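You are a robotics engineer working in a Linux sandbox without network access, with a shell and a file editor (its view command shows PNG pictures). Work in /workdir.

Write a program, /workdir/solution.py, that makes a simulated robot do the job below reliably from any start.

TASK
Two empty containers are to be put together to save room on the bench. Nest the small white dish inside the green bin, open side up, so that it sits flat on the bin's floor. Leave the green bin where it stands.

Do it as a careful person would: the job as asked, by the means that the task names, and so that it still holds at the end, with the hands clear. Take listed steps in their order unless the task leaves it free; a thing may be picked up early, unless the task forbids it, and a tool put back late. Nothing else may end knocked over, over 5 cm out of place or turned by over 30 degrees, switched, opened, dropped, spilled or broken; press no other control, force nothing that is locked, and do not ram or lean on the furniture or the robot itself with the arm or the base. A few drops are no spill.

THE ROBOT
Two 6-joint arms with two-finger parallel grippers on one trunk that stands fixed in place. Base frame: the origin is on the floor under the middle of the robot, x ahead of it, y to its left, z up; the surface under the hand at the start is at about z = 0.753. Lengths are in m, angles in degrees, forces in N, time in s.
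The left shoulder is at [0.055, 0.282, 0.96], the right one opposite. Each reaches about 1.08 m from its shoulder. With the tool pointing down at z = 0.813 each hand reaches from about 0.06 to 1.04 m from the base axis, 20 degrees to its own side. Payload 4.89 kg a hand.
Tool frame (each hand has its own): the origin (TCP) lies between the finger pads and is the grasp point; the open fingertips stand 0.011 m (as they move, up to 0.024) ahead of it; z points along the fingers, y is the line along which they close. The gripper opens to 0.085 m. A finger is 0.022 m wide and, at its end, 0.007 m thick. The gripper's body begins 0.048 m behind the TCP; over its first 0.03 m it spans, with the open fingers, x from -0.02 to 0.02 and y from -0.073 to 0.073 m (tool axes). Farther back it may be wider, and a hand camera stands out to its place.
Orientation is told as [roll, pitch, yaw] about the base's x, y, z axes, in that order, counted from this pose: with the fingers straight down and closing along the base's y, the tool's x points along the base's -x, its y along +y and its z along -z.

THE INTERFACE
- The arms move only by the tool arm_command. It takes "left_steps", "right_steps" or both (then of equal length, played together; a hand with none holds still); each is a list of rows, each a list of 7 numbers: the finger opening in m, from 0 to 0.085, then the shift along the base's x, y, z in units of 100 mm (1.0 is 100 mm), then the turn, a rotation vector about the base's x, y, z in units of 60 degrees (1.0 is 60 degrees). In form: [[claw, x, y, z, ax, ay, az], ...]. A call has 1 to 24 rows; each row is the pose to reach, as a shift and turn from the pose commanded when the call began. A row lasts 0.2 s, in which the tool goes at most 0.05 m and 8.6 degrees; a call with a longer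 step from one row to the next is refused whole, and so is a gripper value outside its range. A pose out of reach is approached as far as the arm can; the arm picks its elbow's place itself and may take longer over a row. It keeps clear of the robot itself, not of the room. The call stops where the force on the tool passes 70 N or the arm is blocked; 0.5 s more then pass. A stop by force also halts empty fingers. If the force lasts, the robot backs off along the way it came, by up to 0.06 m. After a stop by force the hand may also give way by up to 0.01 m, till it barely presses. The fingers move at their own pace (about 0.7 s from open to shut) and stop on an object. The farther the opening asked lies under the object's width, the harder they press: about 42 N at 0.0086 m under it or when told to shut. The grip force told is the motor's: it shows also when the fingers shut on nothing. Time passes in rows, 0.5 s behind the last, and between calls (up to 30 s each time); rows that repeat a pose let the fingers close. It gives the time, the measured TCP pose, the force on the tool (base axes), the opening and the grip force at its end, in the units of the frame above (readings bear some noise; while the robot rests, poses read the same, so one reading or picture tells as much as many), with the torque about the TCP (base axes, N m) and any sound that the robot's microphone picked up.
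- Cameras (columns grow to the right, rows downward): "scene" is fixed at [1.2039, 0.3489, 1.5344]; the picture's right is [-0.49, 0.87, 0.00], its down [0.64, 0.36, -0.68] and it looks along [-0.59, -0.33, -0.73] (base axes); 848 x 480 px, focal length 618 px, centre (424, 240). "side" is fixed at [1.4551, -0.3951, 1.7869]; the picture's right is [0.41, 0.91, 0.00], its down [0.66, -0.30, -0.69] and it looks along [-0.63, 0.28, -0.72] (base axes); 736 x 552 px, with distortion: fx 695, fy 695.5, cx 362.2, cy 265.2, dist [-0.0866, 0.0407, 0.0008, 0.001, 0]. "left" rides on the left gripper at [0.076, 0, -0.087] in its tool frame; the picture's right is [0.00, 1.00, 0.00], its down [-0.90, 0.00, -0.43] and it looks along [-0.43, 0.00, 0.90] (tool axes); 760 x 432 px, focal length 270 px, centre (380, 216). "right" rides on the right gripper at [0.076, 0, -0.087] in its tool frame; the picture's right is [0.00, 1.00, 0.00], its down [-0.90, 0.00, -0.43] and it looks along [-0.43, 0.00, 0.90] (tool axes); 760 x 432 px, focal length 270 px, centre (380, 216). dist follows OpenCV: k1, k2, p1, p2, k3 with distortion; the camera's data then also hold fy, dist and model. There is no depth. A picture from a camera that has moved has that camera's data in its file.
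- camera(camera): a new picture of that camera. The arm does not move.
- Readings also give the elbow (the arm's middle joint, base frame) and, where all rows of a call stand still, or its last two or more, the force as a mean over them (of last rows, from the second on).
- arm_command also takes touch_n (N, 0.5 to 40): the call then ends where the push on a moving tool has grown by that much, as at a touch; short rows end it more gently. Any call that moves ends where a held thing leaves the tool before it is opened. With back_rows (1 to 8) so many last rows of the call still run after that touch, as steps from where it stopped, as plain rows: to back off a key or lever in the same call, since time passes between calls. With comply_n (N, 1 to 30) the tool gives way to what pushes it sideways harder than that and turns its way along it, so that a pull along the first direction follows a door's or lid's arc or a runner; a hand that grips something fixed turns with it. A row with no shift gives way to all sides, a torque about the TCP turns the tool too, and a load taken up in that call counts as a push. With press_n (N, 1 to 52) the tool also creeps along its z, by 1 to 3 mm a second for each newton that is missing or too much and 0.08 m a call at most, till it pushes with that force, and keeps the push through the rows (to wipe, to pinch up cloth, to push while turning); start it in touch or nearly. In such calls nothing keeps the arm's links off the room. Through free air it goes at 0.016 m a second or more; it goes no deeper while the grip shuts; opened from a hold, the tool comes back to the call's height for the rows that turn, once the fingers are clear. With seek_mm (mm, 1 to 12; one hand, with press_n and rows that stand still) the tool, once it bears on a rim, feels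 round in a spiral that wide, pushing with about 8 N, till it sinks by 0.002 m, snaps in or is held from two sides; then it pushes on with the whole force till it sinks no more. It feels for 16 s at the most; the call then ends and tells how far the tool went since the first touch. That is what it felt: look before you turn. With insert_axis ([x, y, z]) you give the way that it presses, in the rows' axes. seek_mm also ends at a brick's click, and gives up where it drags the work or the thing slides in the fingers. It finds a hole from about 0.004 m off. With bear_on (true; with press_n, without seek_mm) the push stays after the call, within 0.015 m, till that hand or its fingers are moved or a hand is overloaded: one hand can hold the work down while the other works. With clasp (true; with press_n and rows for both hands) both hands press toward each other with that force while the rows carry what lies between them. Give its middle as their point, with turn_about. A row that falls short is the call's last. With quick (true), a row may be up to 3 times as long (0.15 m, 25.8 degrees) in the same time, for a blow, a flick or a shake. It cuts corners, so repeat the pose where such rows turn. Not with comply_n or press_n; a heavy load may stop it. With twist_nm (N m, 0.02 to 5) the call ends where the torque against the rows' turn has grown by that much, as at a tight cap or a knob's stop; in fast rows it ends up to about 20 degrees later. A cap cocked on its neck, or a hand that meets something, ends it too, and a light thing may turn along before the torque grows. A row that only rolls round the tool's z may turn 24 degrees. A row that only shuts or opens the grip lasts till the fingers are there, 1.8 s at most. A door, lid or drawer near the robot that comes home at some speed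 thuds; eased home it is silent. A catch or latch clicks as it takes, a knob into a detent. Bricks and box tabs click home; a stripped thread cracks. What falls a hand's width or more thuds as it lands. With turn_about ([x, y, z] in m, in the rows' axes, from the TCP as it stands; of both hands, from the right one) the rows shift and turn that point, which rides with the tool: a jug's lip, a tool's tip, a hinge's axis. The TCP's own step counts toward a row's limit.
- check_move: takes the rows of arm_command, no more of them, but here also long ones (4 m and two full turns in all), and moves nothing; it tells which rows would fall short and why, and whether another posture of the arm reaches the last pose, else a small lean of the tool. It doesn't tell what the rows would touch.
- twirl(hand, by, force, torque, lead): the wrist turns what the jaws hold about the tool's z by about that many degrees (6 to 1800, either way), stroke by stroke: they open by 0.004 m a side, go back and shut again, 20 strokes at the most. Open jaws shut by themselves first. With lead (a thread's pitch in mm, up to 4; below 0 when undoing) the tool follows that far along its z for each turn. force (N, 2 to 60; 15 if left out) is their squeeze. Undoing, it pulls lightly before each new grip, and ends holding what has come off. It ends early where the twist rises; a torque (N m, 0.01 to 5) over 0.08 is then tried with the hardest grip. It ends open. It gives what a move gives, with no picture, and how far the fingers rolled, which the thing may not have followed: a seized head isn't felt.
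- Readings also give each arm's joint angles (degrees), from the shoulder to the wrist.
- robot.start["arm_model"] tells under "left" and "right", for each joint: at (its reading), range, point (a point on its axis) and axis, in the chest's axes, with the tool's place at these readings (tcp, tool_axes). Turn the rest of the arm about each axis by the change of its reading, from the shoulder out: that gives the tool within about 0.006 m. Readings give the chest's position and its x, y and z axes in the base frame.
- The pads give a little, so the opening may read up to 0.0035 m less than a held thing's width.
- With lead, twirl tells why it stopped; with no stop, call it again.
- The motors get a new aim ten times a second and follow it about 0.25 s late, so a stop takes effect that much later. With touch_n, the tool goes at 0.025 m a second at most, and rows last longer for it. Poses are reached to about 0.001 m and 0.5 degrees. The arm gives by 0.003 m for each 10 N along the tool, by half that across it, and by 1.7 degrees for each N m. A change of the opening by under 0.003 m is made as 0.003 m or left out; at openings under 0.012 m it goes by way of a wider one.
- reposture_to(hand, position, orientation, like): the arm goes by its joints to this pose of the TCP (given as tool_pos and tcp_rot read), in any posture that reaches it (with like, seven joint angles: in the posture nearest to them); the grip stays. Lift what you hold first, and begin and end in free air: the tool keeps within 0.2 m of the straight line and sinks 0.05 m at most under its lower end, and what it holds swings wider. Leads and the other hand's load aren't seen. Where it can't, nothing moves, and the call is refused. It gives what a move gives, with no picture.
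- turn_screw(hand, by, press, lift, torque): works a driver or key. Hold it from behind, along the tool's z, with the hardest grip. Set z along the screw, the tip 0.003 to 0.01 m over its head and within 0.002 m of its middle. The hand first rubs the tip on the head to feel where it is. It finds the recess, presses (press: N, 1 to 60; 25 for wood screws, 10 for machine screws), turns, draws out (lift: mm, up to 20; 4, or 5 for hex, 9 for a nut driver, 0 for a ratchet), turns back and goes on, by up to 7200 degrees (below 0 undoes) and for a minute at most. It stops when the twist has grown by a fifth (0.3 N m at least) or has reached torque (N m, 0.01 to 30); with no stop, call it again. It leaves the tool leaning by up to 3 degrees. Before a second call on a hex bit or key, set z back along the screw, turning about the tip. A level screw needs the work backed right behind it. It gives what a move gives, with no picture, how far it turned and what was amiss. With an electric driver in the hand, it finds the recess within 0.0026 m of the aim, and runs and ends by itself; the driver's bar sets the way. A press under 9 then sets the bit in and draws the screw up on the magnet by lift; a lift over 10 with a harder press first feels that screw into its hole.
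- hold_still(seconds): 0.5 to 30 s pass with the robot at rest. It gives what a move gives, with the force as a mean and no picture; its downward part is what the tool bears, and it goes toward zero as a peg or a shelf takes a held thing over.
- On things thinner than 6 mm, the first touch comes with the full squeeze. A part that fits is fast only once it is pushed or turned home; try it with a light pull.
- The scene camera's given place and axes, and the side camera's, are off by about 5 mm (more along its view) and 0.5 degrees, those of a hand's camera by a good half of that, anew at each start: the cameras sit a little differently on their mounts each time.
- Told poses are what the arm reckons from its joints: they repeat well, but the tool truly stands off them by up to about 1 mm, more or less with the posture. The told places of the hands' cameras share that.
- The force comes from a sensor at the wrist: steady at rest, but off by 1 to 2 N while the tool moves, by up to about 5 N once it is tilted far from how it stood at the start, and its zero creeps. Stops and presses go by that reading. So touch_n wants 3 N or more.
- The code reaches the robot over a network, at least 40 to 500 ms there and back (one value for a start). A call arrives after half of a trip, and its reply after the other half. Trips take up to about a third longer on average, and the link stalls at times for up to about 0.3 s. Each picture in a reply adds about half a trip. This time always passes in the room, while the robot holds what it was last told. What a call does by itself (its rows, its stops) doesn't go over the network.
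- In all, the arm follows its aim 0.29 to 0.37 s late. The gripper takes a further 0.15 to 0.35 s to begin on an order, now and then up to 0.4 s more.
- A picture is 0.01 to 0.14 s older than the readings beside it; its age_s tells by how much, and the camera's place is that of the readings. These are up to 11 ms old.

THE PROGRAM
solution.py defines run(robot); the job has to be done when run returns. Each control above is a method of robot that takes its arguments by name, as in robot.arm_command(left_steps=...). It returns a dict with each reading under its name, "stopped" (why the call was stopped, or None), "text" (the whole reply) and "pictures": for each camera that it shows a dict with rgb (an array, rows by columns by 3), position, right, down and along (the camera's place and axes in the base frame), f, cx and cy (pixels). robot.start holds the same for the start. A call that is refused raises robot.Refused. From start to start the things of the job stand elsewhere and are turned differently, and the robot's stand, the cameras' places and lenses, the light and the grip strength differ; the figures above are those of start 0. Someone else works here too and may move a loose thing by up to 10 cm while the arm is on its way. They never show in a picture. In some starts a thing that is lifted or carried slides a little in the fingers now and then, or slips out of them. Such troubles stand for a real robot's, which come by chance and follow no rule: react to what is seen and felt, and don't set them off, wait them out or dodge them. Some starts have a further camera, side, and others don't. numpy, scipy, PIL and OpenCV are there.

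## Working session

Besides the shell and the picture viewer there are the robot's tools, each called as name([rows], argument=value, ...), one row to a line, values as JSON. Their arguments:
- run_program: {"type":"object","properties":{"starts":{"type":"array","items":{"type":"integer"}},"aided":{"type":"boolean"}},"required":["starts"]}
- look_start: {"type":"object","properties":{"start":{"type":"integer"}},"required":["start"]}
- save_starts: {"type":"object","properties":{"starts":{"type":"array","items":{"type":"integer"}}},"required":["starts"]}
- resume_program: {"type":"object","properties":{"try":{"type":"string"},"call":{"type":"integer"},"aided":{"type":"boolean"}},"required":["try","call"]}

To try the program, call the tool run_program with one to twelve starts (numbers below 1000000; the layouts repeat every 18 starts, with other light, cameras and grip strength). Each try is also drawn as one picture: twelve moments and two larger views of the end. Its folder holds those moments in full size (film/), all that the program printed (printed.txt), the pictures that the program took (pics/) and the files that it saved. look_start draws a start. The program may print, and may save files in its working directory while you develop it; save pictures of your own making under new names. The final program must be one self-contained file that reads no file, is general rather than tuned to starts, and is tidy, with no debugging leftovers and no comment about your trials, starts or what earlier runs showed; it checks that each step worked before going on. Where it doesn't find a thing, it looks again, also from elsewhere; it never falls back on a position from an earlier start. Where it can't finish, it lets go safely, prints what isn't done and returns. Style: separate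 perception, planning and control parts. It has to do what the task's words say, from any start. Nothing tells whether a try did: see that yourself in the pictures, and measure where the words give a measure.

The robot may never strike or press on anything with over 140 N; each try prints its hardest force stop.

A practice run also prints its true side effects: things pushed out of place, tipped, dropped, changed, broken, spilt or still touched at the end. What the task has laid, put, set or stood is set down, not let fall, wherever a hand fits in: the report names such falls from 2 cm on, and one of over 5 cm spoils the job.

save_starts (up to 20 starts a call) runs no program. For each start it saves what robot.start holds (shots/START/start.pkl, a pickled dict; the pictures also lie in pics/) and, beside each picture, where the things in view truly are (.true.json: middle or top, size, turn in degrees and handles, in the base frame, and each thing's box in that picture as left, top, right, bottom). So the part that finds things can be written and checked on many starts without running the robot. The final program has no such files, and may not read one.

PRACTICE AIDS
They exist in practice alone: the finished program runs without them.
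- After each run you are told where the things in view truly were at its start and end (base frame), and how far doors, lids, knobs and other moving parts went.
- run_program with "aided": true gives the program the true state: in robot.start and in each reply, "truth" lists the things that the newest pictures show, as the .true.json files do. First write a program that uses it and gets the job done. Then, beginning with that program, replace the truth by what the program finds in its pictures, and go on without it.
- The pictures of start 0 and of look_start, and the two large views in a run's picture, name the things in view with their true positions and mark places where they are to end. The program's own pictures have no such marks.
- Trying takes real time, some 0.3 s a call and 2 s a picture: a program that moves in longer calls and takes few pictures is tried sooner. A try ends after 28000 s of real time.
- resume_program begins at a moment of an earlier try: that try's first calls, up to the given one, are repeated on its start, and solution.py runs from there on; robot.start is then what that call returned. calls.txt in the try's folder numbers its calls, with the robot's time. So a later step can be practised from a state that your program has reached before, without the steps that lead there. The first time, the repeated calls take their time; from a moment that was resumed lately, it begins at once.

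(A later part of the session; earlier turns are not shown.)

```bash
cd /workdir && cat src/b_perc.py
```

```text
# ---------------------------------------------------------------------------- perception

def ramp(values, low, high):
    return np.clip((values - low) / (high - low), 0, 1)


class View:
    """One picture with its camera, its colour maps and the part of it that the fingers leave free."""

    def __init__(self, picture, finger_parts=()):
        self.position = np.array(picture["position"], float)
        self.axes = np.array([picture[name] for name in ("right", "down", "along")], float)
        self.focal = np.array([picture["f"], picture.get("fy", picture["f"])], float)
        self.centre = np.array([picture["cx"], picture["cy"]], float) - 0.5
        self.distortion = picture.get("dist")
        rgb = cv2.GaussianBlur(np.asarray(picture["rgb"], np.float32), (0, 0), 0.6) + 4
        red, green, blue = np.moveaxis(rgb, 2, 0)
        least = rgb.min(axis=2)
        bright = max(np.percentile(least, 98), 160)
        self.brightness = {"green": np.log(green), "red": np.log(red), "white": np.log(green)}
        self.colour = {"green": ramp(green / np.maximum(red, blue), 1.10, 1.22),
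                       "red": ramp(red / np.maximum(green, blue), 1.5, 2.0),
                       "blue": ramp(blue / red, 1.3, 1.7) * (blue > green),
                       "white": ramp(least / rgb.max(axis=2), 0.62, 0.74) * ramp(least / bright, 0.26, 0.40)}
        self.colour["white"] *= 1 - self.colour["green"]
        saturation = np.log(rgb.max(axis=2) / least)
        self.pale = ramp(-saturation, -0.50, -0.28) * (1 - ramp(green / np.maximum(red, blue), 1.16, 1.30))
        self.pallor = 0.5 * np.log(least) - np.minimum(saturation, 0.7)
        self.dark = cv2.dilate(ramp(-green, -60, -40) * (1 - self.colour["green"]), np.ones((3, 3), np.uint8))
        self.near = {name: cv2.dilate(match, np.ones((5, 5), np.uint8)) for name, match in self.colour.items()}
        self.free = np.ones(least.shape, np.float32)
        for part in finger_parts:
            hull = cv2.convexHull(self.pixels(part).round().astype(np.int32))
            cv2.fillConvexPoly(self.free, hull, 0)
        self.free = cv2.erode(self.free, np.ones((11, 11), np.uint8))

    def pixels(self, points):
        local = (points - self.position) @ self.axes.T
        plane = local[..., :2] / np.maximum(local[..., 2:], 1e-3)
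        if self.distortion is not None:
            k1, k2, p1, p2, k3 = self.distortion
            x, y = np.moveaxis(np.clip(plane, -1.2, 1.2), -1, 0)
            r2 = x * x + y * y
            radial = 1 + r2 * (k1 + r2 * (k2 + r2 * k3))
            plane = np.stack([x * radial + 2 * p1 * x * y + p2 * (r2 + 2 * x * x),
                              y * radial + p1 * (r2 + 2 * y * y) + 2 * p2 * x * y], axis=-1)
        return plane * self.focal + self.centre

    @staticmethod
    def read(image, pixels):
        return ndimage.map_coordinates(image, [pixels[..., 1], pixels[..., 0]], order=1)


def hidden_by(tub_pose, points, eye):
    """Which points a bin at this pose hides from the eye."""
    into = np.linalg.inv(tub_pose)
    points, eye = transform(into, points), transform(into, eye)
    share = np.clip((BIN.height - points[..., 2:]) / (eye[2] - points[..., 2:]), 0, 1)
    ray = (eye - points) * share
    outside = [BIN.distance(points + t * ray) > -BIN.wall / 2 for t in (0, 0.35, 0.7, 1)]
    return np.any(outside, axis=0) & ~np.all(outside, axis=0)


def visible(view, points, bins=()):
    seen = view.read(view.free, view.pixels(points)) > 0.5
    for pose in bins:
        seen &= ~hidden_by(pose, points, view.position)
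    return seen


def level_candidates(view, tub, colour, z, area, count):
    """Likely poses of a level tub with its underside at height z: where its rim shows as a bright line."""
    cell = 0.002
    middle, radius = area
    steps = np.arange(-radius, radius, cell)
    xs, ys = np.meshgrid(steps, steps)
    pixels = view.pixels(np.stack([middle[0] + xs, middle[1] + ys, 0 * xs + z + tub.height], axis=-1))
    free = view.read(view.free, pixels)
    layers = np.dstack([view.read(view.brightness[colour], pixels), view.read(view.colour[colour], pixels) * free, free])
    size, centre = len(steps), radius / cell
    a, b = (int(round((side - tub.wall) / 2 / cell)) for side in (tub.length, tub.width))
    scores = []
    yaws = np.arange(0, 180, 3)
    for yaw in yaws:
        spin = cv2.getRotationMatrix2D((centre, centre), float(yaw), 1)
        light, match, free = np.moveaxis(cv2.warpAffine(layers, spin, (size, size)), 2, 0)
        gate = cv2.dilate(match, np.ones((3, 3))) * (cv2.erode(free, np.ones((7, 7))) > 0.9)
        sides = []
        for axis, half, span in ((1, a, (1, 2 * b - 7)), (0, b, (2 * a - 7, 1))):
            ridge = light - np.maximum(np.roll(light, 2, axis), np.roll(light, -2, axis))
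            line = cv2.blur(cv2.dilate(np.clip(ridge / 0.12, -0.3, 1) * gate, np.ones((3, 1) if axis == 0 else (1, 3))), span)
            sides += [np.roll(line, half, axis), np.roll(line, -half, axis)]
        score = np.mean(sides, axis=0) * cv2.blur(np.ascontiguousarray(match), (2 * a - 5, 2 * b - 5))
        scores.append(cv2.warpAffine(score, spin, (size, size), flags=cv2.INTER_LINEAR | cv2.WARP_INVERSE_MAP))
    best, which = np.max(scores, axis=0), np.argmax(scores, axis=0)
    poses = []
    for _ in range(count):
        row, col = np.unravel_index(np.argmax(best), best.shape)
        poses.append(flat_pose(middle[0] + steps[col], middle[1] + steps[row], np.radians(yaws[which[row, col]]), z))
        cv2.circle(best, (int(col), int(row)), 6, -1.0, -1)
    return poses


@dataclass
class Fit:
    pose: np.ndarray
    seen: float         # share of the rim that is in view
    found: float        # share of that where a bright line runs along it

    @property
    def quality(self):
        return self.found * min(1, self.seen / 0.8) ** 0.5

    @property
    def good(self):
        return self.found > 0.7 and self.seen > 0.4


@dataclass
class Marks:
    """Where a picture shows points of a tub's edge."""
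    view: View
    points: np.ndarray      # in the tub's frame
    spots: np.ndarray       # pixels
    across: np.ndarray      # the direction in the picture along which a spot tells the place
    scale: np.ndarray       # pixels a metre
    seen: np.ndarray
    strength: np.ndarray
    hit: np.ndarray

    def misses(self, pose):
        """How far the points at this pose lie off their spots, in units of the expected error."""
        offsets = ((self.view.pixels(transform(pose, self.points)) - self.spots) * self.across).sum(axis=1)
        return (offsets / np.maximum(0.0008 * self.scale, 0.8))[self.hit]


def edge_marks(view, pose, points, tangents, search, bins, response, least):
    """Search across an edge for the nearest place where the response is strong."""
    placed = transform(pose, points)
    pixels = view.pixels(placed)
    along = view.pixels(transform(pose, points + 0.001 * tangents)) - pixels
    across = along[:, ::-1] * [1, -1] / np.maximum(np.linalg.norm(along, axis=1, keepdims=True), 1e-9)
    scale = view.focal[0] / ((placed - view.position) @ view.axes[2]).clip(0.02)
    shares = np.linspace(-1, 1, 41)
    spots = pixels[:, None] + (shares * np.maximum(search * scale, 2.0)[:, None])[..., None] * across[:, None]
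    flank = (np.maximum(0.0028 * scale, 2.0)[:, None] * across)[:, None]
    strength = response(lambda image, side=0: sum(view.read(image, spots + side * flank + k * along[:, None]) for k in (-1, 0, 1)) / 3)
    strength *= np.minimum(view.read(view.free, spots - flank), view.read(view.free, spots + flank)) > 0.5
    peak = np.arange(len(points)), np.argmax(strength * (1 - 0.4 * shares ** 2), axis=1)
    seen = visible(view, placed, bins)
    return Marks(view, points, spots[peak], across, scale, seen, strength[peak], seen & (strength[peak] > least))


def rim_marks(view, tub, colour, pose, search, bins):
    """A rim shows as a line that is brighter than both of its sides."""
    def ridge(read):
        light = view.brightness[colour]
        return (read(light) - np.maximum(read(light, -1), read(light, 1))) * read(view.near[colour])

    points, normals = tub.rim()
    return edge_marks(view, pose, points, np.cross(UP, normals), search, bins, ridge, 0.035)


def nudged(pose, change):
    return pose @ make_pose(change[:3], turn(change[3:]))


EVIDENCE = 0.15             # weight of one edge point, since neighbours err alike
# How far a fit may stray from its guess, as shifts and turns along the tub's own axes.
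LEVEL = np.array([0.05, 0.05, 0.002, 0.003, 0.003, 0.5])
ANY_HEIGHT = np.array([0.05, 0.05, 0.05, 0.003, 0.003, 0.5])
ANY_TILT = np.array([0.01, 0.01, 0.01, 0.2, 0.2, 0.2])


def fit_edges(find_marks, guess, play, searches):
    """Move the guess till its edges lie on the marks that find_marks(pose, search) gives."""
    change = np.zeros(6)

    def misses(change):
        pose = nudged(guess, change)
        return np.concatenate([mark.misses(pose) for mark in marks])

    for search in searches:
        marks = find_marks(nudged(guess, change), search)
        if sum(mark.hit.sum() for mark in marks) < 12:
            return Fit(guess, 0.0, 0.0)
        for _ in range(5):
            miss = misses(change)
            slope = np.column_stack([(misses(change + step) - miss) / 1e-5 for step in np.eye(6) * 1e-5])
            weighted = slope.T * EVIDENCE / (1 + (miss * 0.002 / search) ** 2)
            change = change - np.linalg.solve(weighted @ slope + np.diag(play ** -2.0), weighted @ miss + change / play ** 2)
    on_edge = (np.abs(misses(change)) < 1.5).sum()
    return Fit(nudged(guess, change), max(mark.seen.mean() for mark in marks), on_edge / sum(mark.seen.sum() for mark in marks))


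def fit_rim(views, tub, colour, guess, play=LEVEL, searches=(0.008, 0.004, 0.002), bins=()):
    return fit_edges(lambda pose, search: [rim_marks(view, tub, colour, pose, search, bins) for view in views],
                     guess, play, searches)


def find_level(view, tub, colour, z, area, bins=()):
    fits = [fit_rim([view], tub, colour, guess, searches=(0.005, 0.002), bins=bins)
            for guess in level_candidates(view, tub, colour, z, area, 4)]
    return max(fits, key=lambda fit: fit.quality)


def find_level_tub(views, tub, colour, z, area, bins=(), least=0.7):
    """The pose of a level tub that fits all the pictures best, or None."""
    guesses = [find_level(view, tub, colour, z, area, bins) for view in views]
    fits = [fit_rim(views, tub, colour, guess.pose, bins=bins) for guess in guesses if guess.found > 0.4]
    fits = [fit for fit in fits if fit.found > least and fit.seen > 0.35 and abs(fit.pose[2, 3] - z) < 0.012]
    if not fits:
        return None
    pose = max(fits, key=lambda fit: fit.quality).pose
    return flat_pose(pose[0, 3], pose[1, 3], yaw_of(pose), z)


def camera_shift(views, tools, area):
    """How far a hand camera stands off its given place (tool axes), from views of the bin at several wrist turns."""
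    rows, places = [], []
    for view, tool in zip(views, tools):
        fit = fit_rim([view], BIN, "green", find_level(view, BIN, "green", BENCH_Z, area).pose, ANY_HEIGHT)
        if fit.good:
            rows.append(np.hstack([np.eye(3)[:, :2], -tool[:3, :3]]))
            places.append(fit.pose[:3, 3] - UP * BENCH_Z)
    if len(rows) < 2:
        return None
    matrix = np.vstack([*rows, 0.15 * np.eye(5)[2:]])
    wanted = np.concatenate([*places, np.zeros(3)])
    solution = np.linalg.lstsq(matrix, wanted, rcond=None)[0]
    agree = np.abs(matrix @ solution - wanted).max() < 0.003
    return solution[2:] if agree and np.linalg.norm(solution[2:]) < 0.018 else None


def silhouettes(view, middles, rotations, count):
    """Points round the outline that the dish shows to the camera and their normals, for many poses at once."""
    sight = middles - view.position
    sight /= np.linalg.norm(sight, axis=1, keepdims=True)
    first = np.cross(sight, view.axes[1])
    first /= np.linalg.norm(first, axis=1, keepdims=True)
    angles = np.linspace(0, 2 * np.pi, count // 2, endpoint=False)[:, None]
    outward = (np.cos(angles) * first[:, None] + np.sin(angles) * np.cross(sight, first)[:, None]) @ rotations
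    core = np.sign(outward) * [DISH.length / 2 - DISH.corner, DISH.width / 2 - DISH.corner, DISH.height / 2]
    core[..., :2] += DISH.corner * outward[..., :2] / (np.linalg.norm(outward[..., :2], axis=-1, keepdims=True) + 1e-9)
    corners = core @ rotations.transpose(0, 2, 1)
    sides = np.roll(corners, -1, axis=1) - corners
    normals = np.cross(sides, sight[:, None])
    lengths = np.linalg.norm(normals, axis=-1) + 1e-9
    ends = np.cumsum(lengths, axis=1)
    marks = ends[:, -1:] * (np.arange(count) + 0.5) / count
    side = (marks[:, :, None] > ends[:, None, :]).sum(axis=2)
    rows = np.arange(len(middles))[:, None]
    share = 1 - (ends[rows, side] - marks) / lengths[rows, side]
    points = middles[:, None] + corners[rows, side] + share[..., None] * sides[rows, side]
    return points, normals[rows, side] / lengths[rows, side, None]


def outline_marks(view, dish, search, bins):
    """The dish's outline shows as a step from pale to coloured or dark."""
    def step(read):
        return (read(view.pallor, -0.4) - read(view.pallor, 0.4)) * read(view.pale, -0.7)

    points = DISH_SHELL_FINE[cv2.convexHull(view.pixels(transform(dish, DISH_SHELL_FINE)).astype(np.float32), returnPoints=False)[:, 0]]
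    sides = np.roll(points, -1, axis=0) - points
    ends = np.cumsum(np.linalg.norm(sides, axis=1))
    marks = np.arange(0.0015, ends[-1], 0.003)
    side = np.searchsorted(ends, marks)
    tangents = sides[side] / np.linalg.norm(sides[side], axis=1, keepdims=True)
    points = points[side] + sides[side] - (ends[side] - marks)[:, None] * tangents
    return edge_marks(view, dish, points, tangents, search, bins, step, 0.08)


def overlap(solids, bins):
    """How deep sets of points reach into the bench or through the bins' walls."""
    depths = np.maximum(BENCH_Z - 0.002 - solids[..., 2].min(axis=-1), 0)
    for pose in bins:
        local = transform(np.linalg.inv(pose), solids)
        depth, side = np.maximum(BIN.height - local[..., 2], 0), BIN.distance(local) + BIN.wall / 2
        depths += np.minimum(np.minimum(depth, side).max(axis=-1), np.minimum(depth, -side).max(axis=-1)).clip(0)
    return depths


def outline_scores(views, bins, middles, rotations, blur):
    """How much of the dish's outline is pale inside and less so outside, for many poses at once."""
    total = np.zeros(len(middles))
    for view in views:
        points, normals = silhouettes(view, middles, rotations, 32)
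        inner, outer = points - blur * normals, points + blur * normals
        within = view.pixels(inner)
        pale = view.read(view.pale, within)
        step = np.clip((view.read(view.pallor, within) - view.read(view.pallor, view.pixels(outer))) / 0.3, -0.5, 1)
        total += (visible(view, inner, bins) * (pale * step - 0.7 * (1 - pale))).mean(axis=1)
    solids = middles[:, None] + (DISH_SHELL[::3] - DISH_MIDDLE) @ rotations.transpose(0, 2, 1)
    return total / len(views) - 20 * overlap(solids, bins)


def pale_places(views, scene, area, count):
    """Separate clouds of points over once bare bench that now look pale in all pictures, those most framed by green first."""
    middle, radius = area
    steps = np.arange(-radius, radius, 0.006)
    points = np.stack(np.meshgrid(middle[0] + steps, middle[1] + steps, BENCH_Z + np.arange(0.009, 0.08, 0.009)), axis=-1)
    points = points.reshape(-1, 3)
    points = points[scene.was_bare(points)]
    votes, against, framed = np.zeros((3, len(points)))
    for view in views:
        pixels, seen = view.pixels(points), visible(view, points, scene.bins)
        reach = int(0.11 * view.focal[0] / (view.position[2] - BENCH_Z))
        pale = view.read(view.pale, pixels) > 0.5
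        votes += seen & pale
        against += seen & ~pale
        framed += (seen & pale) * view.read(cv2.blur(1 - view.pale, (reach, reach)) * view.colour["white"], pixels)
    keep = (votes >= 2) & (against == 0)
    points, weights = points[keep], (framed[keep] / votes[keep]) ** 4
    cells = tuple(((points[:, :2] - middle + radius) / 0.006).round().astype(int).T)
    clouds = []
    for _ in range(count):
        density = np.zeros((len(steps), len(steps)))
        np.add.at(density, cells, weights)
        if density.max() <= 0:
            break
        peak = np.unravel_index(np.argmax(ndimage.gaussian_filter(density, 3)), density.shape)
        distances = np.linalg.norm(points[:, :2] - middle - steps[list(peak)], axis=1)
        clouds += [points[distances < 0.035]] if (distances < 0.035).any() else []
        weights = weights * (distances > 0.06)
    return clouds


def outline_guesses(views, bins, cloud):
    """Poses about a cloud of points that suit the dish's outlines, by a random search that narrows down."""
    random = np.random.default_rng(0)
    middles = cloud[random.choice(len(cloud), 2500)] + random.normal(size=(2500, 3)) * 0.003
    rotations = Rotation.from_quat(random.normal(size=(len(middles), 4))).as_matrix()
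    for blur, keep, spread in ((0.007, 100, 0.005), (0.006, 70, 0.005), (0.005, 50, 0.004), (0.005, 30, 0.003), (0.004, 20, 0.002)):
        best = np.argsort(-outline_scores(views, bins, middles, rotations, blur))[:keep]
        parents = np.resize(best, 700)
        noise = random.normal(size=(len(parents), 6)) * spread * (np.arange(len(parents)) >= keep)[:, None]
        middles, rotations = middles[parents] + noise[:, :3], turn(noise[:, 3:] * 35) @ rotations[parents]
    best = np.argsort(-outline_scores(views, bins, middles, rotations, 0.003))[[0, 10, 30]]
    return [make_pose(middle - rotation @ DISH_MIDDLE, rotation) for middle, rotation in zip(middles[best], rotations[best])]


def facing(views, dish):
    """The views that look into the dish."""
    sights = [view.position - middle_of(dish) for view in views]
    return [view for view, sight in zip(views, sights) if sight @ dish[:3, 2] > 0.25 * np.linalg.norm(sight)]


def openness(views, bins, dish):
    """The evidence that this side of the dish is the open one: above zero if its rim shows, below if it is missing."""
    marks = [rim_marks(view, DISH, "white", dish, 0.002, bins) for view in facing(views, dish)]
    return sum((np.clip(mark.strength[mark.seen], 0, 0.1) - 0.012).sum() for mark in marks)


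def fit_outline(views, bins, guess, play=ANY_TILT):
    return fit_edges(lambda pose, search: [outline_marks(view, pose, search, bins) for view in views],
                     guess, play, (0.008, 0.005, 0.003, 0.002))


def find_fallen_dish(views, scene, area):
    """The dish's pose however it lies, or None: first from its outlines, then which of its sides is open."""
    best = Fit(None, 0.0, 0.0)
    for cloud in pale_places(views, scene, area, 4):
        fits = [fit_outline(views, scene.bins, guess) for guess in outline_guesses(views, scene.bins, cloud)]
        best = max([best, *(fit for fit in fits if scene.was_bare(middle_of(fit.pose)))], key=lambda fit: fit.quality)
        if best.quality > 0.85:
            break
    if best.quality < (0.88 if scene.clutter is None else 0.68):
        return None
    pose = max((best.pose, best.pose @ TURNED_OVER), key=lambda side: openness(views, scene.bins, side))
    middle = middle_of(pose)
    if abs(pose[2, 2]) > 0.9 and middle[2] < scene.ground(middle) + DISH.height:
        flat = flat_pose(*middle[:2], yaw_of(pose), scene.ground(middle)) @ (np.eye(4) if pose[2, 2] > 0 else TURNED_OVER)
        fit = fit_outline(views, scene.bins, flat, LEVEL * [1, 1, 0.1, 0.1, 0.1, 1])
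        if fit.quality > best.quality - (0.06 if pose[2, 2] > 0 else 0.2):
            return fit.pose
    return pose


def shows_dish(view, dish, bins):
    """Whether the picture is pale where the dish should be."""
    points = transform(dish, DISH.outline(DISH.height / 2, 0.004)[0])
    seen = visible(view, points, bins)
    return seen.sum() < 10 or view.read(view.pale, view.pixels(points[seen])).mean() > 0.7


class Clutter:
    """Where the bench is not bare, with a cautious height for each colour of thing."""
    CELL = 0.004
    HEIGHTS = {"white": 0.012, "blue": 0.032, "other": 0.085}

    def __init__(self, views, scene, area):
        middle, radius = area
        self.origin = np.array(middle) - radius
        steps = np.arange(0, 2 * radius, self.CELL)
        xs, ys = np.meshgrid(self.origin[0] + steps, self.origin[1] + steps)
        cells = np.stack([xs, ys, 0 * xs + BENCH_Z], axis=-1)
        shown = {name: np.zeros(xs.shape, bool) for name in ("green", "white", "blue", "any")}
        dark = np.zeros(xs.shape)
        for view in views:
            pixels, dish = view.pixels(cells), np.zeros_like(view.free)
            cv2.fillConvexPoly(dish, cv2.convexHull(view.pixels(transform(scene.dish, DISH_SHELL)).astype(np.int32)), 1)
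            seen = visible(view, cells, scene.bins) & (view.read(cv2.dilate(dish, np.ones((9, 9))), pixels) < 0.5)
            shown["any"] |= seen
            dark += seen * np.where(view.read(view.dark, pixels) > 0.5, 1, -1)
            for name in ("green", "white", "blue"):
                shown[name] |= seen & (view.read(view.near[name], pixels) > 0.5)
        taken = shown["any"] & ~shown["green"] | (dark > 0)
        for pose in scene.bins:
            taken &= BIN.distance(transform(np.linalg.inv(pose), cells)) > 0.005
        blue = ndimage.binary_fill_holes(ndimage.binary_closing(shown["blue"], iterations=2))
        masks = {"white": taken, "blue": taken & blue, "other": ndimage.binary_opening(taken & ~blue & ~shown["white"])}
        self.distances = {name: ndimage.distance_transform_edt(~np.pad(mask, 1, constant_values=True))[1:-1, 1:-1] * self.CELL
                          for name, mask in masks.items()}

    def beside(self, points, colour="white"):
        """Sideways distance of the points from things of that colour or, for white, from any thing."""
        return View.read(self.distances[colour], (np.atleast_2d(points)[:, :2] - self.origin) / self.CELL)

    def room(self, points):
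        return min(np.hypot(self.beside(points, colour), np.maximum(points[:, 2] - BENCH_Z - height, 0)).min()
                   for colour, height in self.HEIGHTS.items())


def find_lying_dish(views, scene, area):
    """The dish's pose if it lies level and open side up on the bench or in the green bin, else None."""
    pose = find_level_tub(views, DISH, "white", BENCH_Z + FLOOR_THICKNESS / 2, area, scene.bins)
    if pose is None or openness(views, scene.bins, pose) < 0:
        return None
    ground = scene.ground(middle_of(pose))
    fit = fit_rim(views, DISH, "white", shifted(pose, UP * (ground - pose[2, 3])), ANY_TILT, (0.003, 0.002), scene.bins)
    if not fit.good or fit.seen < 0.6:
        return None
    if tilt_of(fit.pose) < LEVEL_TILT / 2 and abs(fit.pose[2, 3] - ground) < 0.004:
        return flat_pose(fit.pose[0, 3], fit.pose[1, 3], yaw_of(fit.pose), ground)
    return fit.pose
```

```bash
cd /workdir && cat src/c_plan.py
```

```text
# ------------------------------------------------------------------------------ planning

OPEN, SHUT = 0.085, 0.0
PINCH_OPENING = 0.018       # between the pads as they go down over the wall
RELEASE_OPENING = 0.013
TIP_HEIGHT = 0.0045         # of the lowest fingertip corner over the dish's underside
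LEANS = np.radians([0, 6, -6, 12, -12, 17, 22, -20, 28, -28, 36, -36, 44, -44, 52, -52, 60, -60])
MAX_PITCH = np.radians(54)  # of the tool from straight down
EASY_PITCH = np.radians(44)
# Tilts at which the dish may meet the ground: it settles open side up, or from the steepest onto its end.
SEAT_TILTS = np.radians([0, 8, 16, 24])
LAY_TILTS = np.radians([0, 15, 30, 45, 60, 74, 86])
STAYS_OVER = np.radians([180])
CARRY_Z = BENCH_Z + BIN.height + 0.014  # of the lowest point of the hand and its load
MIN_ROOM = 0.003
MAX_SPIN = np.radians(168)
MIN_SLACK = 0.004           # what is kept of the arm's full stretch
MIN_WRIST_Z = BENCH_Z + 0.175
MIN_BODY_Z = BENCH_Z + 0.04  # keeps the camera and the gripper's body off cords and other low things
BODY_CORNERS = np.array([[0.088, 0, -0.081], [-0.057, 0, -0.082]])
LOOK_Z = BENCH_Z + 0.225


class ArmModel:
    """Tells how near a tool pose brings an arm to its full stretch and to the end of its last joint."""

    def __init__(self, start, side):
        model = start["arm_model"][side]
        axes, origin = np.array(start["chest axes"]), np.array(start["chest position"])
        point = np.array(model["point"]) @ axes + origin
        tcp = np.array(model["tcp"]) @ axes + origin
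        across, forward, along = (np.array(model["axis"]) @ axes)[[1, 5, 6]]
        self.side = side
        self.base = point[0]
        self.tool_length = abs((point[5] - tcp) @ along)
        self.wrist_length = abs((point[6] - point[5]) @ forward)
        self.offset = (point[6] - self.base) @ across
        self.full_stretch = sum(np.linalg.norm(np.cross(point[b] - point[a], across)) for a, b in ((1, 3), (3, 4)))

    def _wrist(self, poses):
        along = poses[..., :3, 2]
        centre = poses[..., :3, 3] - self.tool_length * along - self.base
        radius = np.hypot(centre[..., 0], centre[..., 1])
        heading = np.arctan2(centre[..., 1], centre[..., 0]) - np.arcsin(self.offset / radius)
        across = np.stack([-np.sin(heading), np.cos(heading), 0 * heading], axis=-1)
        link = np.cross(along, across)
        link /= np.linalg.norm(link, axis=-1, keepdims=True)
        return centre - self.wrist_length * link - self.offset * across, link

    def slack(self, poses):
        return self.full_stretch - np.linalg.norm(self._wrist(poses)[0], axis=-1)

    def spin(self, poses):
        link = self._wrist(poses)[1]
        return np.arctan2(-(link * poses[..., :3, 1]).sum(-1), -(link * poses[..., :3, 0]).sum(-1))

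    def reaches(self, poses):
        wrist_z = np.minimum(self._wrist(poses)[0][..., 2] + self.base[2], poses[..., 2, 3] - self.tool_length * poses[..., 2, 2])
        body_z = (poses[..., 2, :3] @ BODY_CORNERS.T).min(axis=-1) + poses[..., 2, 3]
        return ((self.slack(poses) >= MIN_SLACK) & (np.abs(self.spin(poses)) <= MAX_SPIN)
                & (wrist_z >= MIN_WRIST_Z) & (body_z >= MIN_BODY_Z))

    def with_spin(self, pose, spin):
        return pose @ make_pose(np.zeros(3), turn(UP * (self.spin(pose) - spin)))


def free_path(arm, begin, end, count=40):
    """Tool poses from begin to end that turn the way the last joint allows."""
    swing = np.cross(begin[:3, 2], end[:3, 2])
    swing *= np.arccos(np.clip(begin[:3, 2] @ end[:3, 2], -1, 1)) / max(np.linalg.norm(swing), 1e-9)
    path = []
    for t in np.linspace(0, 1, count):
        pose = make_pose((1 - t) * begin[:3, 3] + t * end[:3, 3], turn(t * swing) @ begin[:3, :3])
        path.append(arm.with_spin(pose, (1 - t) * arm.spin(begin) + t * arm.spin(end)))
    return path


def look_pose(arm, target, yaw):
    """An upright tool pose over the target, or as near to that as the arm comes with ease."""
    pose = make_pose([target[0], target[1], LOOK_Z], turn(UP * yaw) @ TOOL_DOWN)
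    inward = (arm.base - pose[:3, 3]) * [1, 1, 0]
    while arm.slack(pose) < 0.012:
        pose = shifted(pose, 0.005 * inward / np.linalg.norm(inward))
    return pose


def shortfall(value, wanted):
    return np.maximum(1 - value / wanted, 0) ** 2


def reach_cost(arm, tools, shift):
    """Cost of tool poses that are come to from the shift away; infinite if out of reach."""
    raised = tools.copy()
    raised[..., :3, 3] += shift
    cost = shortfall(arm.slack(raised), 0.025) + shortfall(np.pi - np.abs(arm.spin(tools)), 0.7)
    return np.where(arm.reaches(tools) & arm.reaches(raised), cost, np.inf)


@dataclass
class Grasp:
    """A hold on the dish: the tool's pose in the dish's frame and the finger openings that go with it."""
    tool: np.ndarray
    cost: float = 0.0
    opening: float = PINCH_OPENING
    release: float = RELEASE_OPENING
    width: float = DISH.wall
    sag: float = 0.012      # how much lower than it seems the dish may hang

    @property
    def lean(self):
        return pitch_of(self.tool)

    @property
    def depth(self):
        """How far the fingertips reach down the dish's wall."""
        return DISH.height - lowest(self.tool, finger_points(self.width))

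    def load(self):
        """Points of the hand and the dish, in the tool frame."""
        return np.vstack([hand_points(self.release), transform(np.linalg.inv(self.tool), DISH_SHELL)])

    def touchdown(self, tilt):
        """The dish's pose as it meets the ground, against its pose at rest: tilted so that the tool leans less."""
        if tilt > np.pi / 2:
            return TURNED_OVER
        axis = np.cross(self.tool[:3, 2], -UP)
        pose = make_pose(np.zeros(3), turn(tilt * axis / max(np.linalg.norm(axis), 1e-9)))
        points = transform(pose, DISH_SHELL)
        foot = np.argmin(points[:, 2])
        return shifted(pose, DISH_SHELL[foot] - points[foot])

    def ways_down(self, tilts):
        """The tilts that keep the hand off the ground, each with the tool's pose against the dish's pose at rest."""
        tools = [(tilt, self.touchdown(tilt) @ self.tool) for tilt in tilts if tilt <= self.lean or tilt > np.pi / 2]
        return [(tilt, tool) for tilt, tool in tools
                if pitch_of(tool) < MAX_PITCH and lowest(tool, hand_points(self.width)) > 0.002]


def same_hold(a, b, tool):
    """Whether the dish hangs alike from the tool in both holds, apart from a slide straight down."""
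    moved = transform(tool @ np.linalg.inv(b.tool), DISH_SHELL) - transform(tool @ np.linalg.inv(a.tool), DISH_SHELL)
    return np.abs(moved[:, :2]).max() < 0.004 and np.ptp(moved[:, 2]) < 0.005


@lru_cache
def wall_pinches():
    """Grasps with one finger on each side of a wall, the least leaning first."""
    walls = [(sign * np.eye(3)[0], DISH.length, DISH.width) for sign in (1, -1)]
    walls += [(sign * np.eye(3)[1], DISH.width, DISH.length) for sign in (1, -1)]
    depth = DISH.height - TIP_HEIGHT
    grasps = []
    for lean, (normal, across, along), slide, flip in product(LEANS, walls, (0, -1, 1), (1, -1)):
        closing = flip * normal
        upright = np.column_stack([np.cross(closing, -UP), closing, -UP])
        rotation = upright @ turn([0, lean, 0])
        corner, slope = PAD_HALF_WIDTH * np.cos(lean), np.tan(abs(lean))
        covered = np.array([max(-corner, corner - depth / max(slope, 1e-9)), corner + depth * slope])
        play = min(along / 2 - DISH.corner - 0.003 - np.ptp(covered) / 2, 0.018)
        tip = normal * (across - DISH.wall) / 2 + upright[:, 0] * (np.sign(lean) * covered.mean() + slide * play)
        tip[2] = TIP_HEIGHT + PAD_HALF_WIDTH * abs(np.sin(lean))
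        cost = 0.6 * min((lean / np.radians(22)) ** 2, abs(lean) / np.radians(22)) + 0.25 * abs(slide)
        grasps.append(Grasp(make_pose(tip - tip_ahead(DISH.wall) * rotation[:, 2], rotation), cost))
    return sorted(grasps, key=lambda grasp: grasp.cost)


@lru_cache
def spanning_grasps():
    """Grasps across the dish's width, near one end, for a dish that stands on end or lies upside down."""
    pads = np.array([[x, 0, tip_ahead(DISH.width)] for x in (-PAD_HALF_WIDTH, PAD_HALF_WIDTH)])
    grasps = []
    for lean, end, flip in product(np.radians([65, 90, 112, 135, 157, 180]), (1, -1), (0, np.pi)):
        rotation = turn([0, end * lean, 0]) @ TOOL_DOWN @ turn(UP * flip)
        z = min(DISH.height / 2, DISH.height - 0.003 - (pads @ rotation[2]).max())
        grasps.append(Grasp(make_pose([end * 0.022, 0, z], rotation), 0.0, 0.078, OPEN, DISH.width, 0.04))
    return grasps


def standoff(dish, tool, opening):
    """The shift from a tool pose at the dish to where the hand waits clear of the dish and the bins."""
    direction = UP if abs(dish[2, 2]) > np.cos(np.radians(20)) else -tool[:3, 2]
    clear_z = max(CARRY_Z, transform(dish, DISH_SHELL)[:, 2].max() + 0.025)
    return direction * (clear_z - lowest(tool, hand_points(opening))) / direction[2]


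def raised_to_carry(tool, grasp):
    return shifted(tool, UP * (CARRY_Z - lowest(tool, grasp.load())))


def crowding(scene, points, away):
    """Cost of how near the points come to things on their way in from the shift away; infinite if too near."""
    room = min(scene.room(points + share * away) for share in (0, 0.15, 0.3, 0.45, 0.6, 0.8))
    if room < MIN_ROOM or points[:, 2].min() < scene.ground(middle_of(scene.dish)) + 0.002:
        return np.inf
    clutter = 0 if scene.clutter is None else 1.5 * shortfall(scene.clutter.room(points), 0.008)
    return 3 * shortfall(room, 0.018) + clutter


def pick_cost(arm, grasp, scene):
    tool = scene.dish @ grasp.tool
    if pitch_of(tool) > MAX_PITCH:
        return np.inf
    away = standoff(scene.dish, tool, grasp.opening)
    cost = max(reach_cost(arm, tool, away), reach_cost(arm, tool, raised_to_carry(tool, grasp)[:3, 3] - tool[:3, 3]))
    if np.isfinite(cost):
        cost += grasp.cost + 6 * max(pitch_of(tool) - EASY_PITCH, 0) + crowding(scene, transform(tool, hand_points(grasp.opening)), away)
        cost += 0.6 * sum(np.linalg.norm((tool - other)[:3, 3]) < 0.02 and angle_between(tool, other) < 0.35 for other in scene.failed)
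    return float(cost)


def carry_path(arm, grasp, begin, end):
    """Tool poses that carry the dish just over the bins, bowed towards the arm's base as far as the reach needs."""
    straight = np.array(free_path(arm, begin, end))
    straight[:, 2, 3] = CARRY_Z - (straight[:, 2, :3] @ grasp.load().T).min(axis=1)
    inward = (arm.base - begin[:3, 3]) * [1, 1, 0]
    bulge = np.sin(np.linspace(0, np.pi, len(straight)))[:, None] * inward / np.linalg.norm(inward)
    for bow in np.arange(0, 0.13, 0.015):
        path = straight.copy()
        path[:, :3, 3] += bow * bulge
        slack = arm.slack(path)
        if slack.min() >= min(MIN_SLACK, slack[0], slack[-1]):
            return list(path), bow
    return None, np.inf


SEATS = np.array([flat_pose(u, v, np.radians(quarter + skew), FLOOR_THICKNESS)
                  for u in np.linspace(-0.05, 0.05, 21) for v in np.linspace(-0.015, 0.015, 7)
                  for quarter in (0, 90, 180, 270) for skew in (-10, 0, 10)])


def delivery_costs(arm, tools, coming_from):
    return reach_cost(arm, tools, UP * (CARRY_Z - BENCH_Z)) + 0.12 * np.abs(arm.spin(tools) - arm.spin(coming_from))


def best_seat(arm, grasp, scene, coming_from):
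    """The tool's best pose for setting the dish on the bin's floor with this hold on it, and its cost."""
    best, bound = None, np.inf
    for tilt, tool in grasp.ways_down(SEAT_TILTS):
        if 8 * tilt < bound:
            load = np.vstack([transform(tool, grasp.load()), DISH_SHELL])
            low = load[load[:, 2] < BIN.height + MIN_ROOM]
            outline = low[cv2.convexHull(low[:, :2].astype(np.float32), returnPoints=False)[:, 0]]
            room = -BIN.distance(outline @ SEATS[:, :3, :3].transpose(0, 2, 1) + SEATS[:, None, :3, 3]).max(axis=1) - BIN.wall
            tools = scene.bin @ SEATS @ tool
            costs = np.where(room >= 0.005, 4 * shortfall(room, 0.022) + 8 * tilt + delivery_costs(arm, tools, coming_from), np.inf)
            if costs.min() < bound:
                best, bound = tools[np.argmin(costs)], costs.min()
    return best, bound


@dataclass
class Spots:
    """Poses in which the dish may be laid on the bench, with a cost for each and the tilts to lay it at."""
    rests: np.ndarray
    costs: np.ndarray
    tilts: np.ndarray

    def best(self, arm, grasp, scene, coming_from):
        """The tool's best pose for laying the dish down with this hold on it, and its cost."""
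        best, bound, load = None, np.inf, grasp.load()
        for tilt, tool in grasp.ways_down(self.tilts):
            tools = self.rests @ tool
            costs = self.costs + 2 * np.sin(tilt) + delivery_costs(arm, tools, coming_from)
            for i in np.argsort(costs):
                if costs[i] >= bound:
                    break
                points = transform(tools[i], load)
                room = min(scene.room(points), scene.clutter.room(points))
                if room >= 0.005 and costs[i] + 3 * shortfall(room, 0.018) < bound:
                    best, bound = tools[i], costs[i] + 3 * shortfall(room, 0.018)
        return best, bound


def free_spots(arms, scene, count=120):
    """Bare places near the dish from which the arm that serves the bin takes it with ease."""
    server = max(arms, key=lambda arm: arm.slack(make_pose(scene.bin[:3, 3], TOOL_DOWN)))
    steps = np.arange(-0.24, 0.241, 0.02)
    rests, costs = [], []
    for dx, dy in product(steps, steps):
        place = np.array([scene.dish[0, 3] + dx, scene.dish[1, 3] + dy, BENCH_Z])
        slack = server.slack(make_pose(place + UP * 0.1, TOOL_DOWN))
        if slack < -0.06 or scene.ground(place) > BENCH_Z or scene.clutter.room(place[None]) < DISH.width / 2:
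            continue
        for yaw in yaw_of(scene.bin) + np.radians([0, 45, 90, 135]):
            points = transform(flat_pose(*place[:2], yaw), DISH_SHELL)
            room = min(scene.room(points), scene.clutter.room(points))
            if room > 0.012:
                rests += [flat_pose(*place[:2], yaw + half) for half in (0, np.pi)]
                costs += [4 * np.hypot(dx, dy) + 2 * shortfall(room, 0.04) + 2 * shortfall(slack + 0.06, 0.08)] * 2
    order = np.argsort(costs)[:2 * count]
    return Spots(np.reshape(rests, (-1, 4, 4))[order], np.array(costs)[order], LAY_TILTS)


@dataclass
class Carry:
    """Who takes the dish how, and where to: into the bin, or first to one of the spots on the bench."""
    arm: ArmModel
    grasp: Grasp
    cost: float
    spots: Spots = None

    def destination(self, grasp, scene, coming_from):
        """The tool's pose for setting the dish down with the hold that it has now, and its cost."""
        choose = best_seat if self.spots is None else self.spots.best
        return choose(self.arm, grasp, scene, coming_from)


def possible_picks(arm_costs, grasps, scene):
    picks = [Carry(arm, grasp, extra + pick_cost(arm, grasp, scene)) for (arm, extra), grasp in product(arm_costs, grasps)]
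    return sorted((pick for pick in picks if np.isfinite(pick.cost)), key=lambda pick: pick.cost)


def best_carry(picks, scene, spots=None, bound=np.inf):
    """The cheapest way to take the dish to the bin, or to one of the spots; None if none is under the bound."""
    best = None
    for pick in picks[:60]:
        if pick.cost + (0 if spots is None else spots.costs.min(initial=np.inf)) >= bound:
            break
        carry = replace(pick, spots=spots)
        tool = scene.dish @ carry.grasp.tool
        goal, cost = carry.destination(carry.grasp, scene, tool)
        carry.cost += cost
        if carry.cost < bound:
            carry.cost += 8 * carry_path(carry.arm, carry.grasp, tool, goal)[1]
        if carry.cost < bound:
            best, bound = carry, carry.cost
    return best


def turning_spots(arm_costs, scene, spots):
    """The spots as places for an upside-down dish, with the cost of taking it from there so that it can be turned up."""
    grasps = [grasp for grasp in spanning_grasps() if grasp.ways_down(LAY_TILTS)]
    picks = [possible_picks(arm_costs, grasps, replace(scene, dish=rest @ TURNED_OVER)) for rest in spots.rests]
    return Spots(spots.rests, spots.costs + [found[0].cost if found else np.inf for found in picks], STAYS_OVER)


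@dataclass
class Stroke:
    """The shut fingers come down to a pose and move level: pressing on the dish's top, or pushing its side."""
    arm: ArmModel
    tool: np.ndarray
    shift: np.ndarray
    pressing: bool
    cost: float


def best_stroke(arm_costs, scene, target, shift, inward):
    """The best way to move the fingertips by the shift, from a target on a face of the dish; else None."""
    pressing = inward[2] < 0
    heading = shift if pressing else inward
    yaws = np.arctan2(heading[1], heading[0]) + np.radians([0, 90, 180, 270])
    leans = [lean for lean in product(np.radians([0, 12, -12, 24, -24, 36, -36]), repeat=2) if np.hypot(*lean) < EASY_PITCH]
    best = None
    for lean, (arm, extra), yaw in product(sorted(leans, key=np.linalg.norm), arm_costs, yaws):
        if best and np.hypot(*lean) >= best.cost:
            break
        rotation = turn(UP * yaw) @ TOOL_DOWN @ turn([*lean, 0])
        points = hand_points(SHUT) @ rotation.T
        tip = points[points[:, 2] < points[:, 2].min() + (0.001 if pressing else 0.012)]
        anchor = np.array([*tip[:, :2].mean(axis=0), tip[:, 2].min()])
        anchor += inward * ((tip - anchor) @ inward).max()
        tool = make_pose(target - anchor, rotation)
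        rise = UP * (CARRY_Z + 0.01 - min(target[2], CARRY_Z))
        ends = np.array([tool, shifted(tool, shift)])
        cost = extra + np.hypot(*lean) + reach_cost(arm, ends, rise).mean()
        if np.isfinite(cost):
            cost += np.mean([crowding(scene, points + end[:3, 3], rise) for end in ends])
        if cost < (best.cost if best else np.inf):
            best = Stroke(arm, tool, shift, pressing, cost)
    return best


def plan_tipping(arm_costs, scene):
    """Tip a standing dish onto its underside by drawing its top edge that way, if there is room."""
    tilt = tilt_of(scene.dish)
    if not np.radians(72) < tilt < np.radians(165):
        return None
    points = transform(scene.dish, DISH_SHELL)
    height = np.ptp(points[:, 2])
    foot, top = points[points[:, 2] < points[:, 2].min() + 0.01], points[points[:, 2] > points[:, 2].max() - 0.004]
    forward = -scene.dish[:3, 2] * [1, 1, 0] / np.sin(tilt)
    swept = np.vstack([foot + forward * share * height for share in np.linspace(0.1, 1, 19)])
    if scene.room(swept[:len(swept) * 2 // 3]) < 0.002 or scene.clutter.room(swept) < 0.002:
        return None
    target = np.array([*top[:, :2].mean(axis=0), top[:, 2].max()])
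    return best_stroke(arm_costs, scene, target, forward * height * (0.55 - np.cos(tilt)), -UP)


def slide_of(dish, contact, shift, count=8):
    """The poses that a flat dish goes through while a point of it is pushed by the shift."""
    poses, step = [dish], shift / count
    for point in contact + np.arange(count)[:, None] * step:
        lever = (point - middle_of(poses[-1])) * [1, 1, 0]
        spin = UP * np.cross(lever, step)[2] / (lever @ lever + (DISH.length / 2) ** 2)
        poses.append(make_pose(point + step, turn(spin)) @ make_pose(-point) @ poses[-1])
    return poses[1:]


def plan_shove(arm_costs, scene):
    """Push an upside-down dish to where the fingers can span it, or at least away from the bins."""
    def effort(dish):
        ends = [transform(dish, np.array([[end * DISH.length / 2, 0, 0]])) for end in (1, -1)]
        picks = possible_picks(arm_costs, spanning_grasps(), replace(scene, dish=dish))
        return picks[0].cost if picks else 10 - 40 * max(scene.room(end) for end in ends)

    options = []
    faces = [(sign * np.eye(3)[axis], size) for sign in (1, -1) for axis, size in enumerate((DISH.length, DISH.width))]
    for (normal, size), offset, slant, distance in product(faces, (0, -0.018, 0.018), np.radians([0, -33, 33]), (0.025, 0.045)):
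        contact = transform(scene.dish, normal * size / 2 + np.cross(UP, normal) * offset + DISH_MIDDLE)
        inward = -scene.dish[:3, :3] @ normal * [1, 1, 0]
        shift = turn(UP * slant) @ inward * distance
        poses = slide_of(scene.dish, contact, shift)
        points = np.vstack([transform(pose, DISH_SHELL) for pose in poses])
        if scene.clutter.room(points) > 0.003 and overlap(points, scene.bins) < 0.004:
            options.append((effort(poses[-1]) + 5 * distance + abs(slant) + 20 * abs(offset), contact, inward, shift))
    for _, contact, inward, shift in sorted(options, key=lambda option: option[0])[:30]:
        stroke = best_stroke(arm_costs, scene, contact - 0.004 * inward, shift + 0.004 * inward, inward)
        if stroke:
            return stroke
    return None


DETOUR_COST = 2.5


def make_plan(arm_costs, scene):
    """The best next move of the dish, or None. Each arm comes with a cost for using it."""
    pinches = possible_picks(arm_costs, wall_pinches(), scene)
    direct = best_carry(pinches, scene)
    if scene.clutter is None or (direct and direct.cost < pinches[0].cost + DETOUR_COST / 2):
        return direct
    tipping = plan_tipping(arm_costs, scene)
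    if tipping:
        return tipping
    spots = free_spots([arm for arm, _ in arm_costs], scene)
    spans = possible_picks(arm_costs, spanning_grasps(), scene) if tilt_of(scene.dish) > np.radians(60) else []
    picks = sorted(pinches + spans, key=lambda pick: pick.cost)
    detour = best_carry(picks, scene, spots, direct.cost - DETOUR_COST * (1 + scene.detours) if direct else np.inf)
    if detour or direct:
        return detour or direct
    if tilt_of(scene.dish) < np.radians(150):
        return plan_tipping(arm_costs, replace(scene, dish=scene.dish @ TURNED_OVER))
    return (spans and best_carry(spans, scene, turning_spots(arm_costs, scene, spots))) or plan_shove(arm_costs, scene)
```

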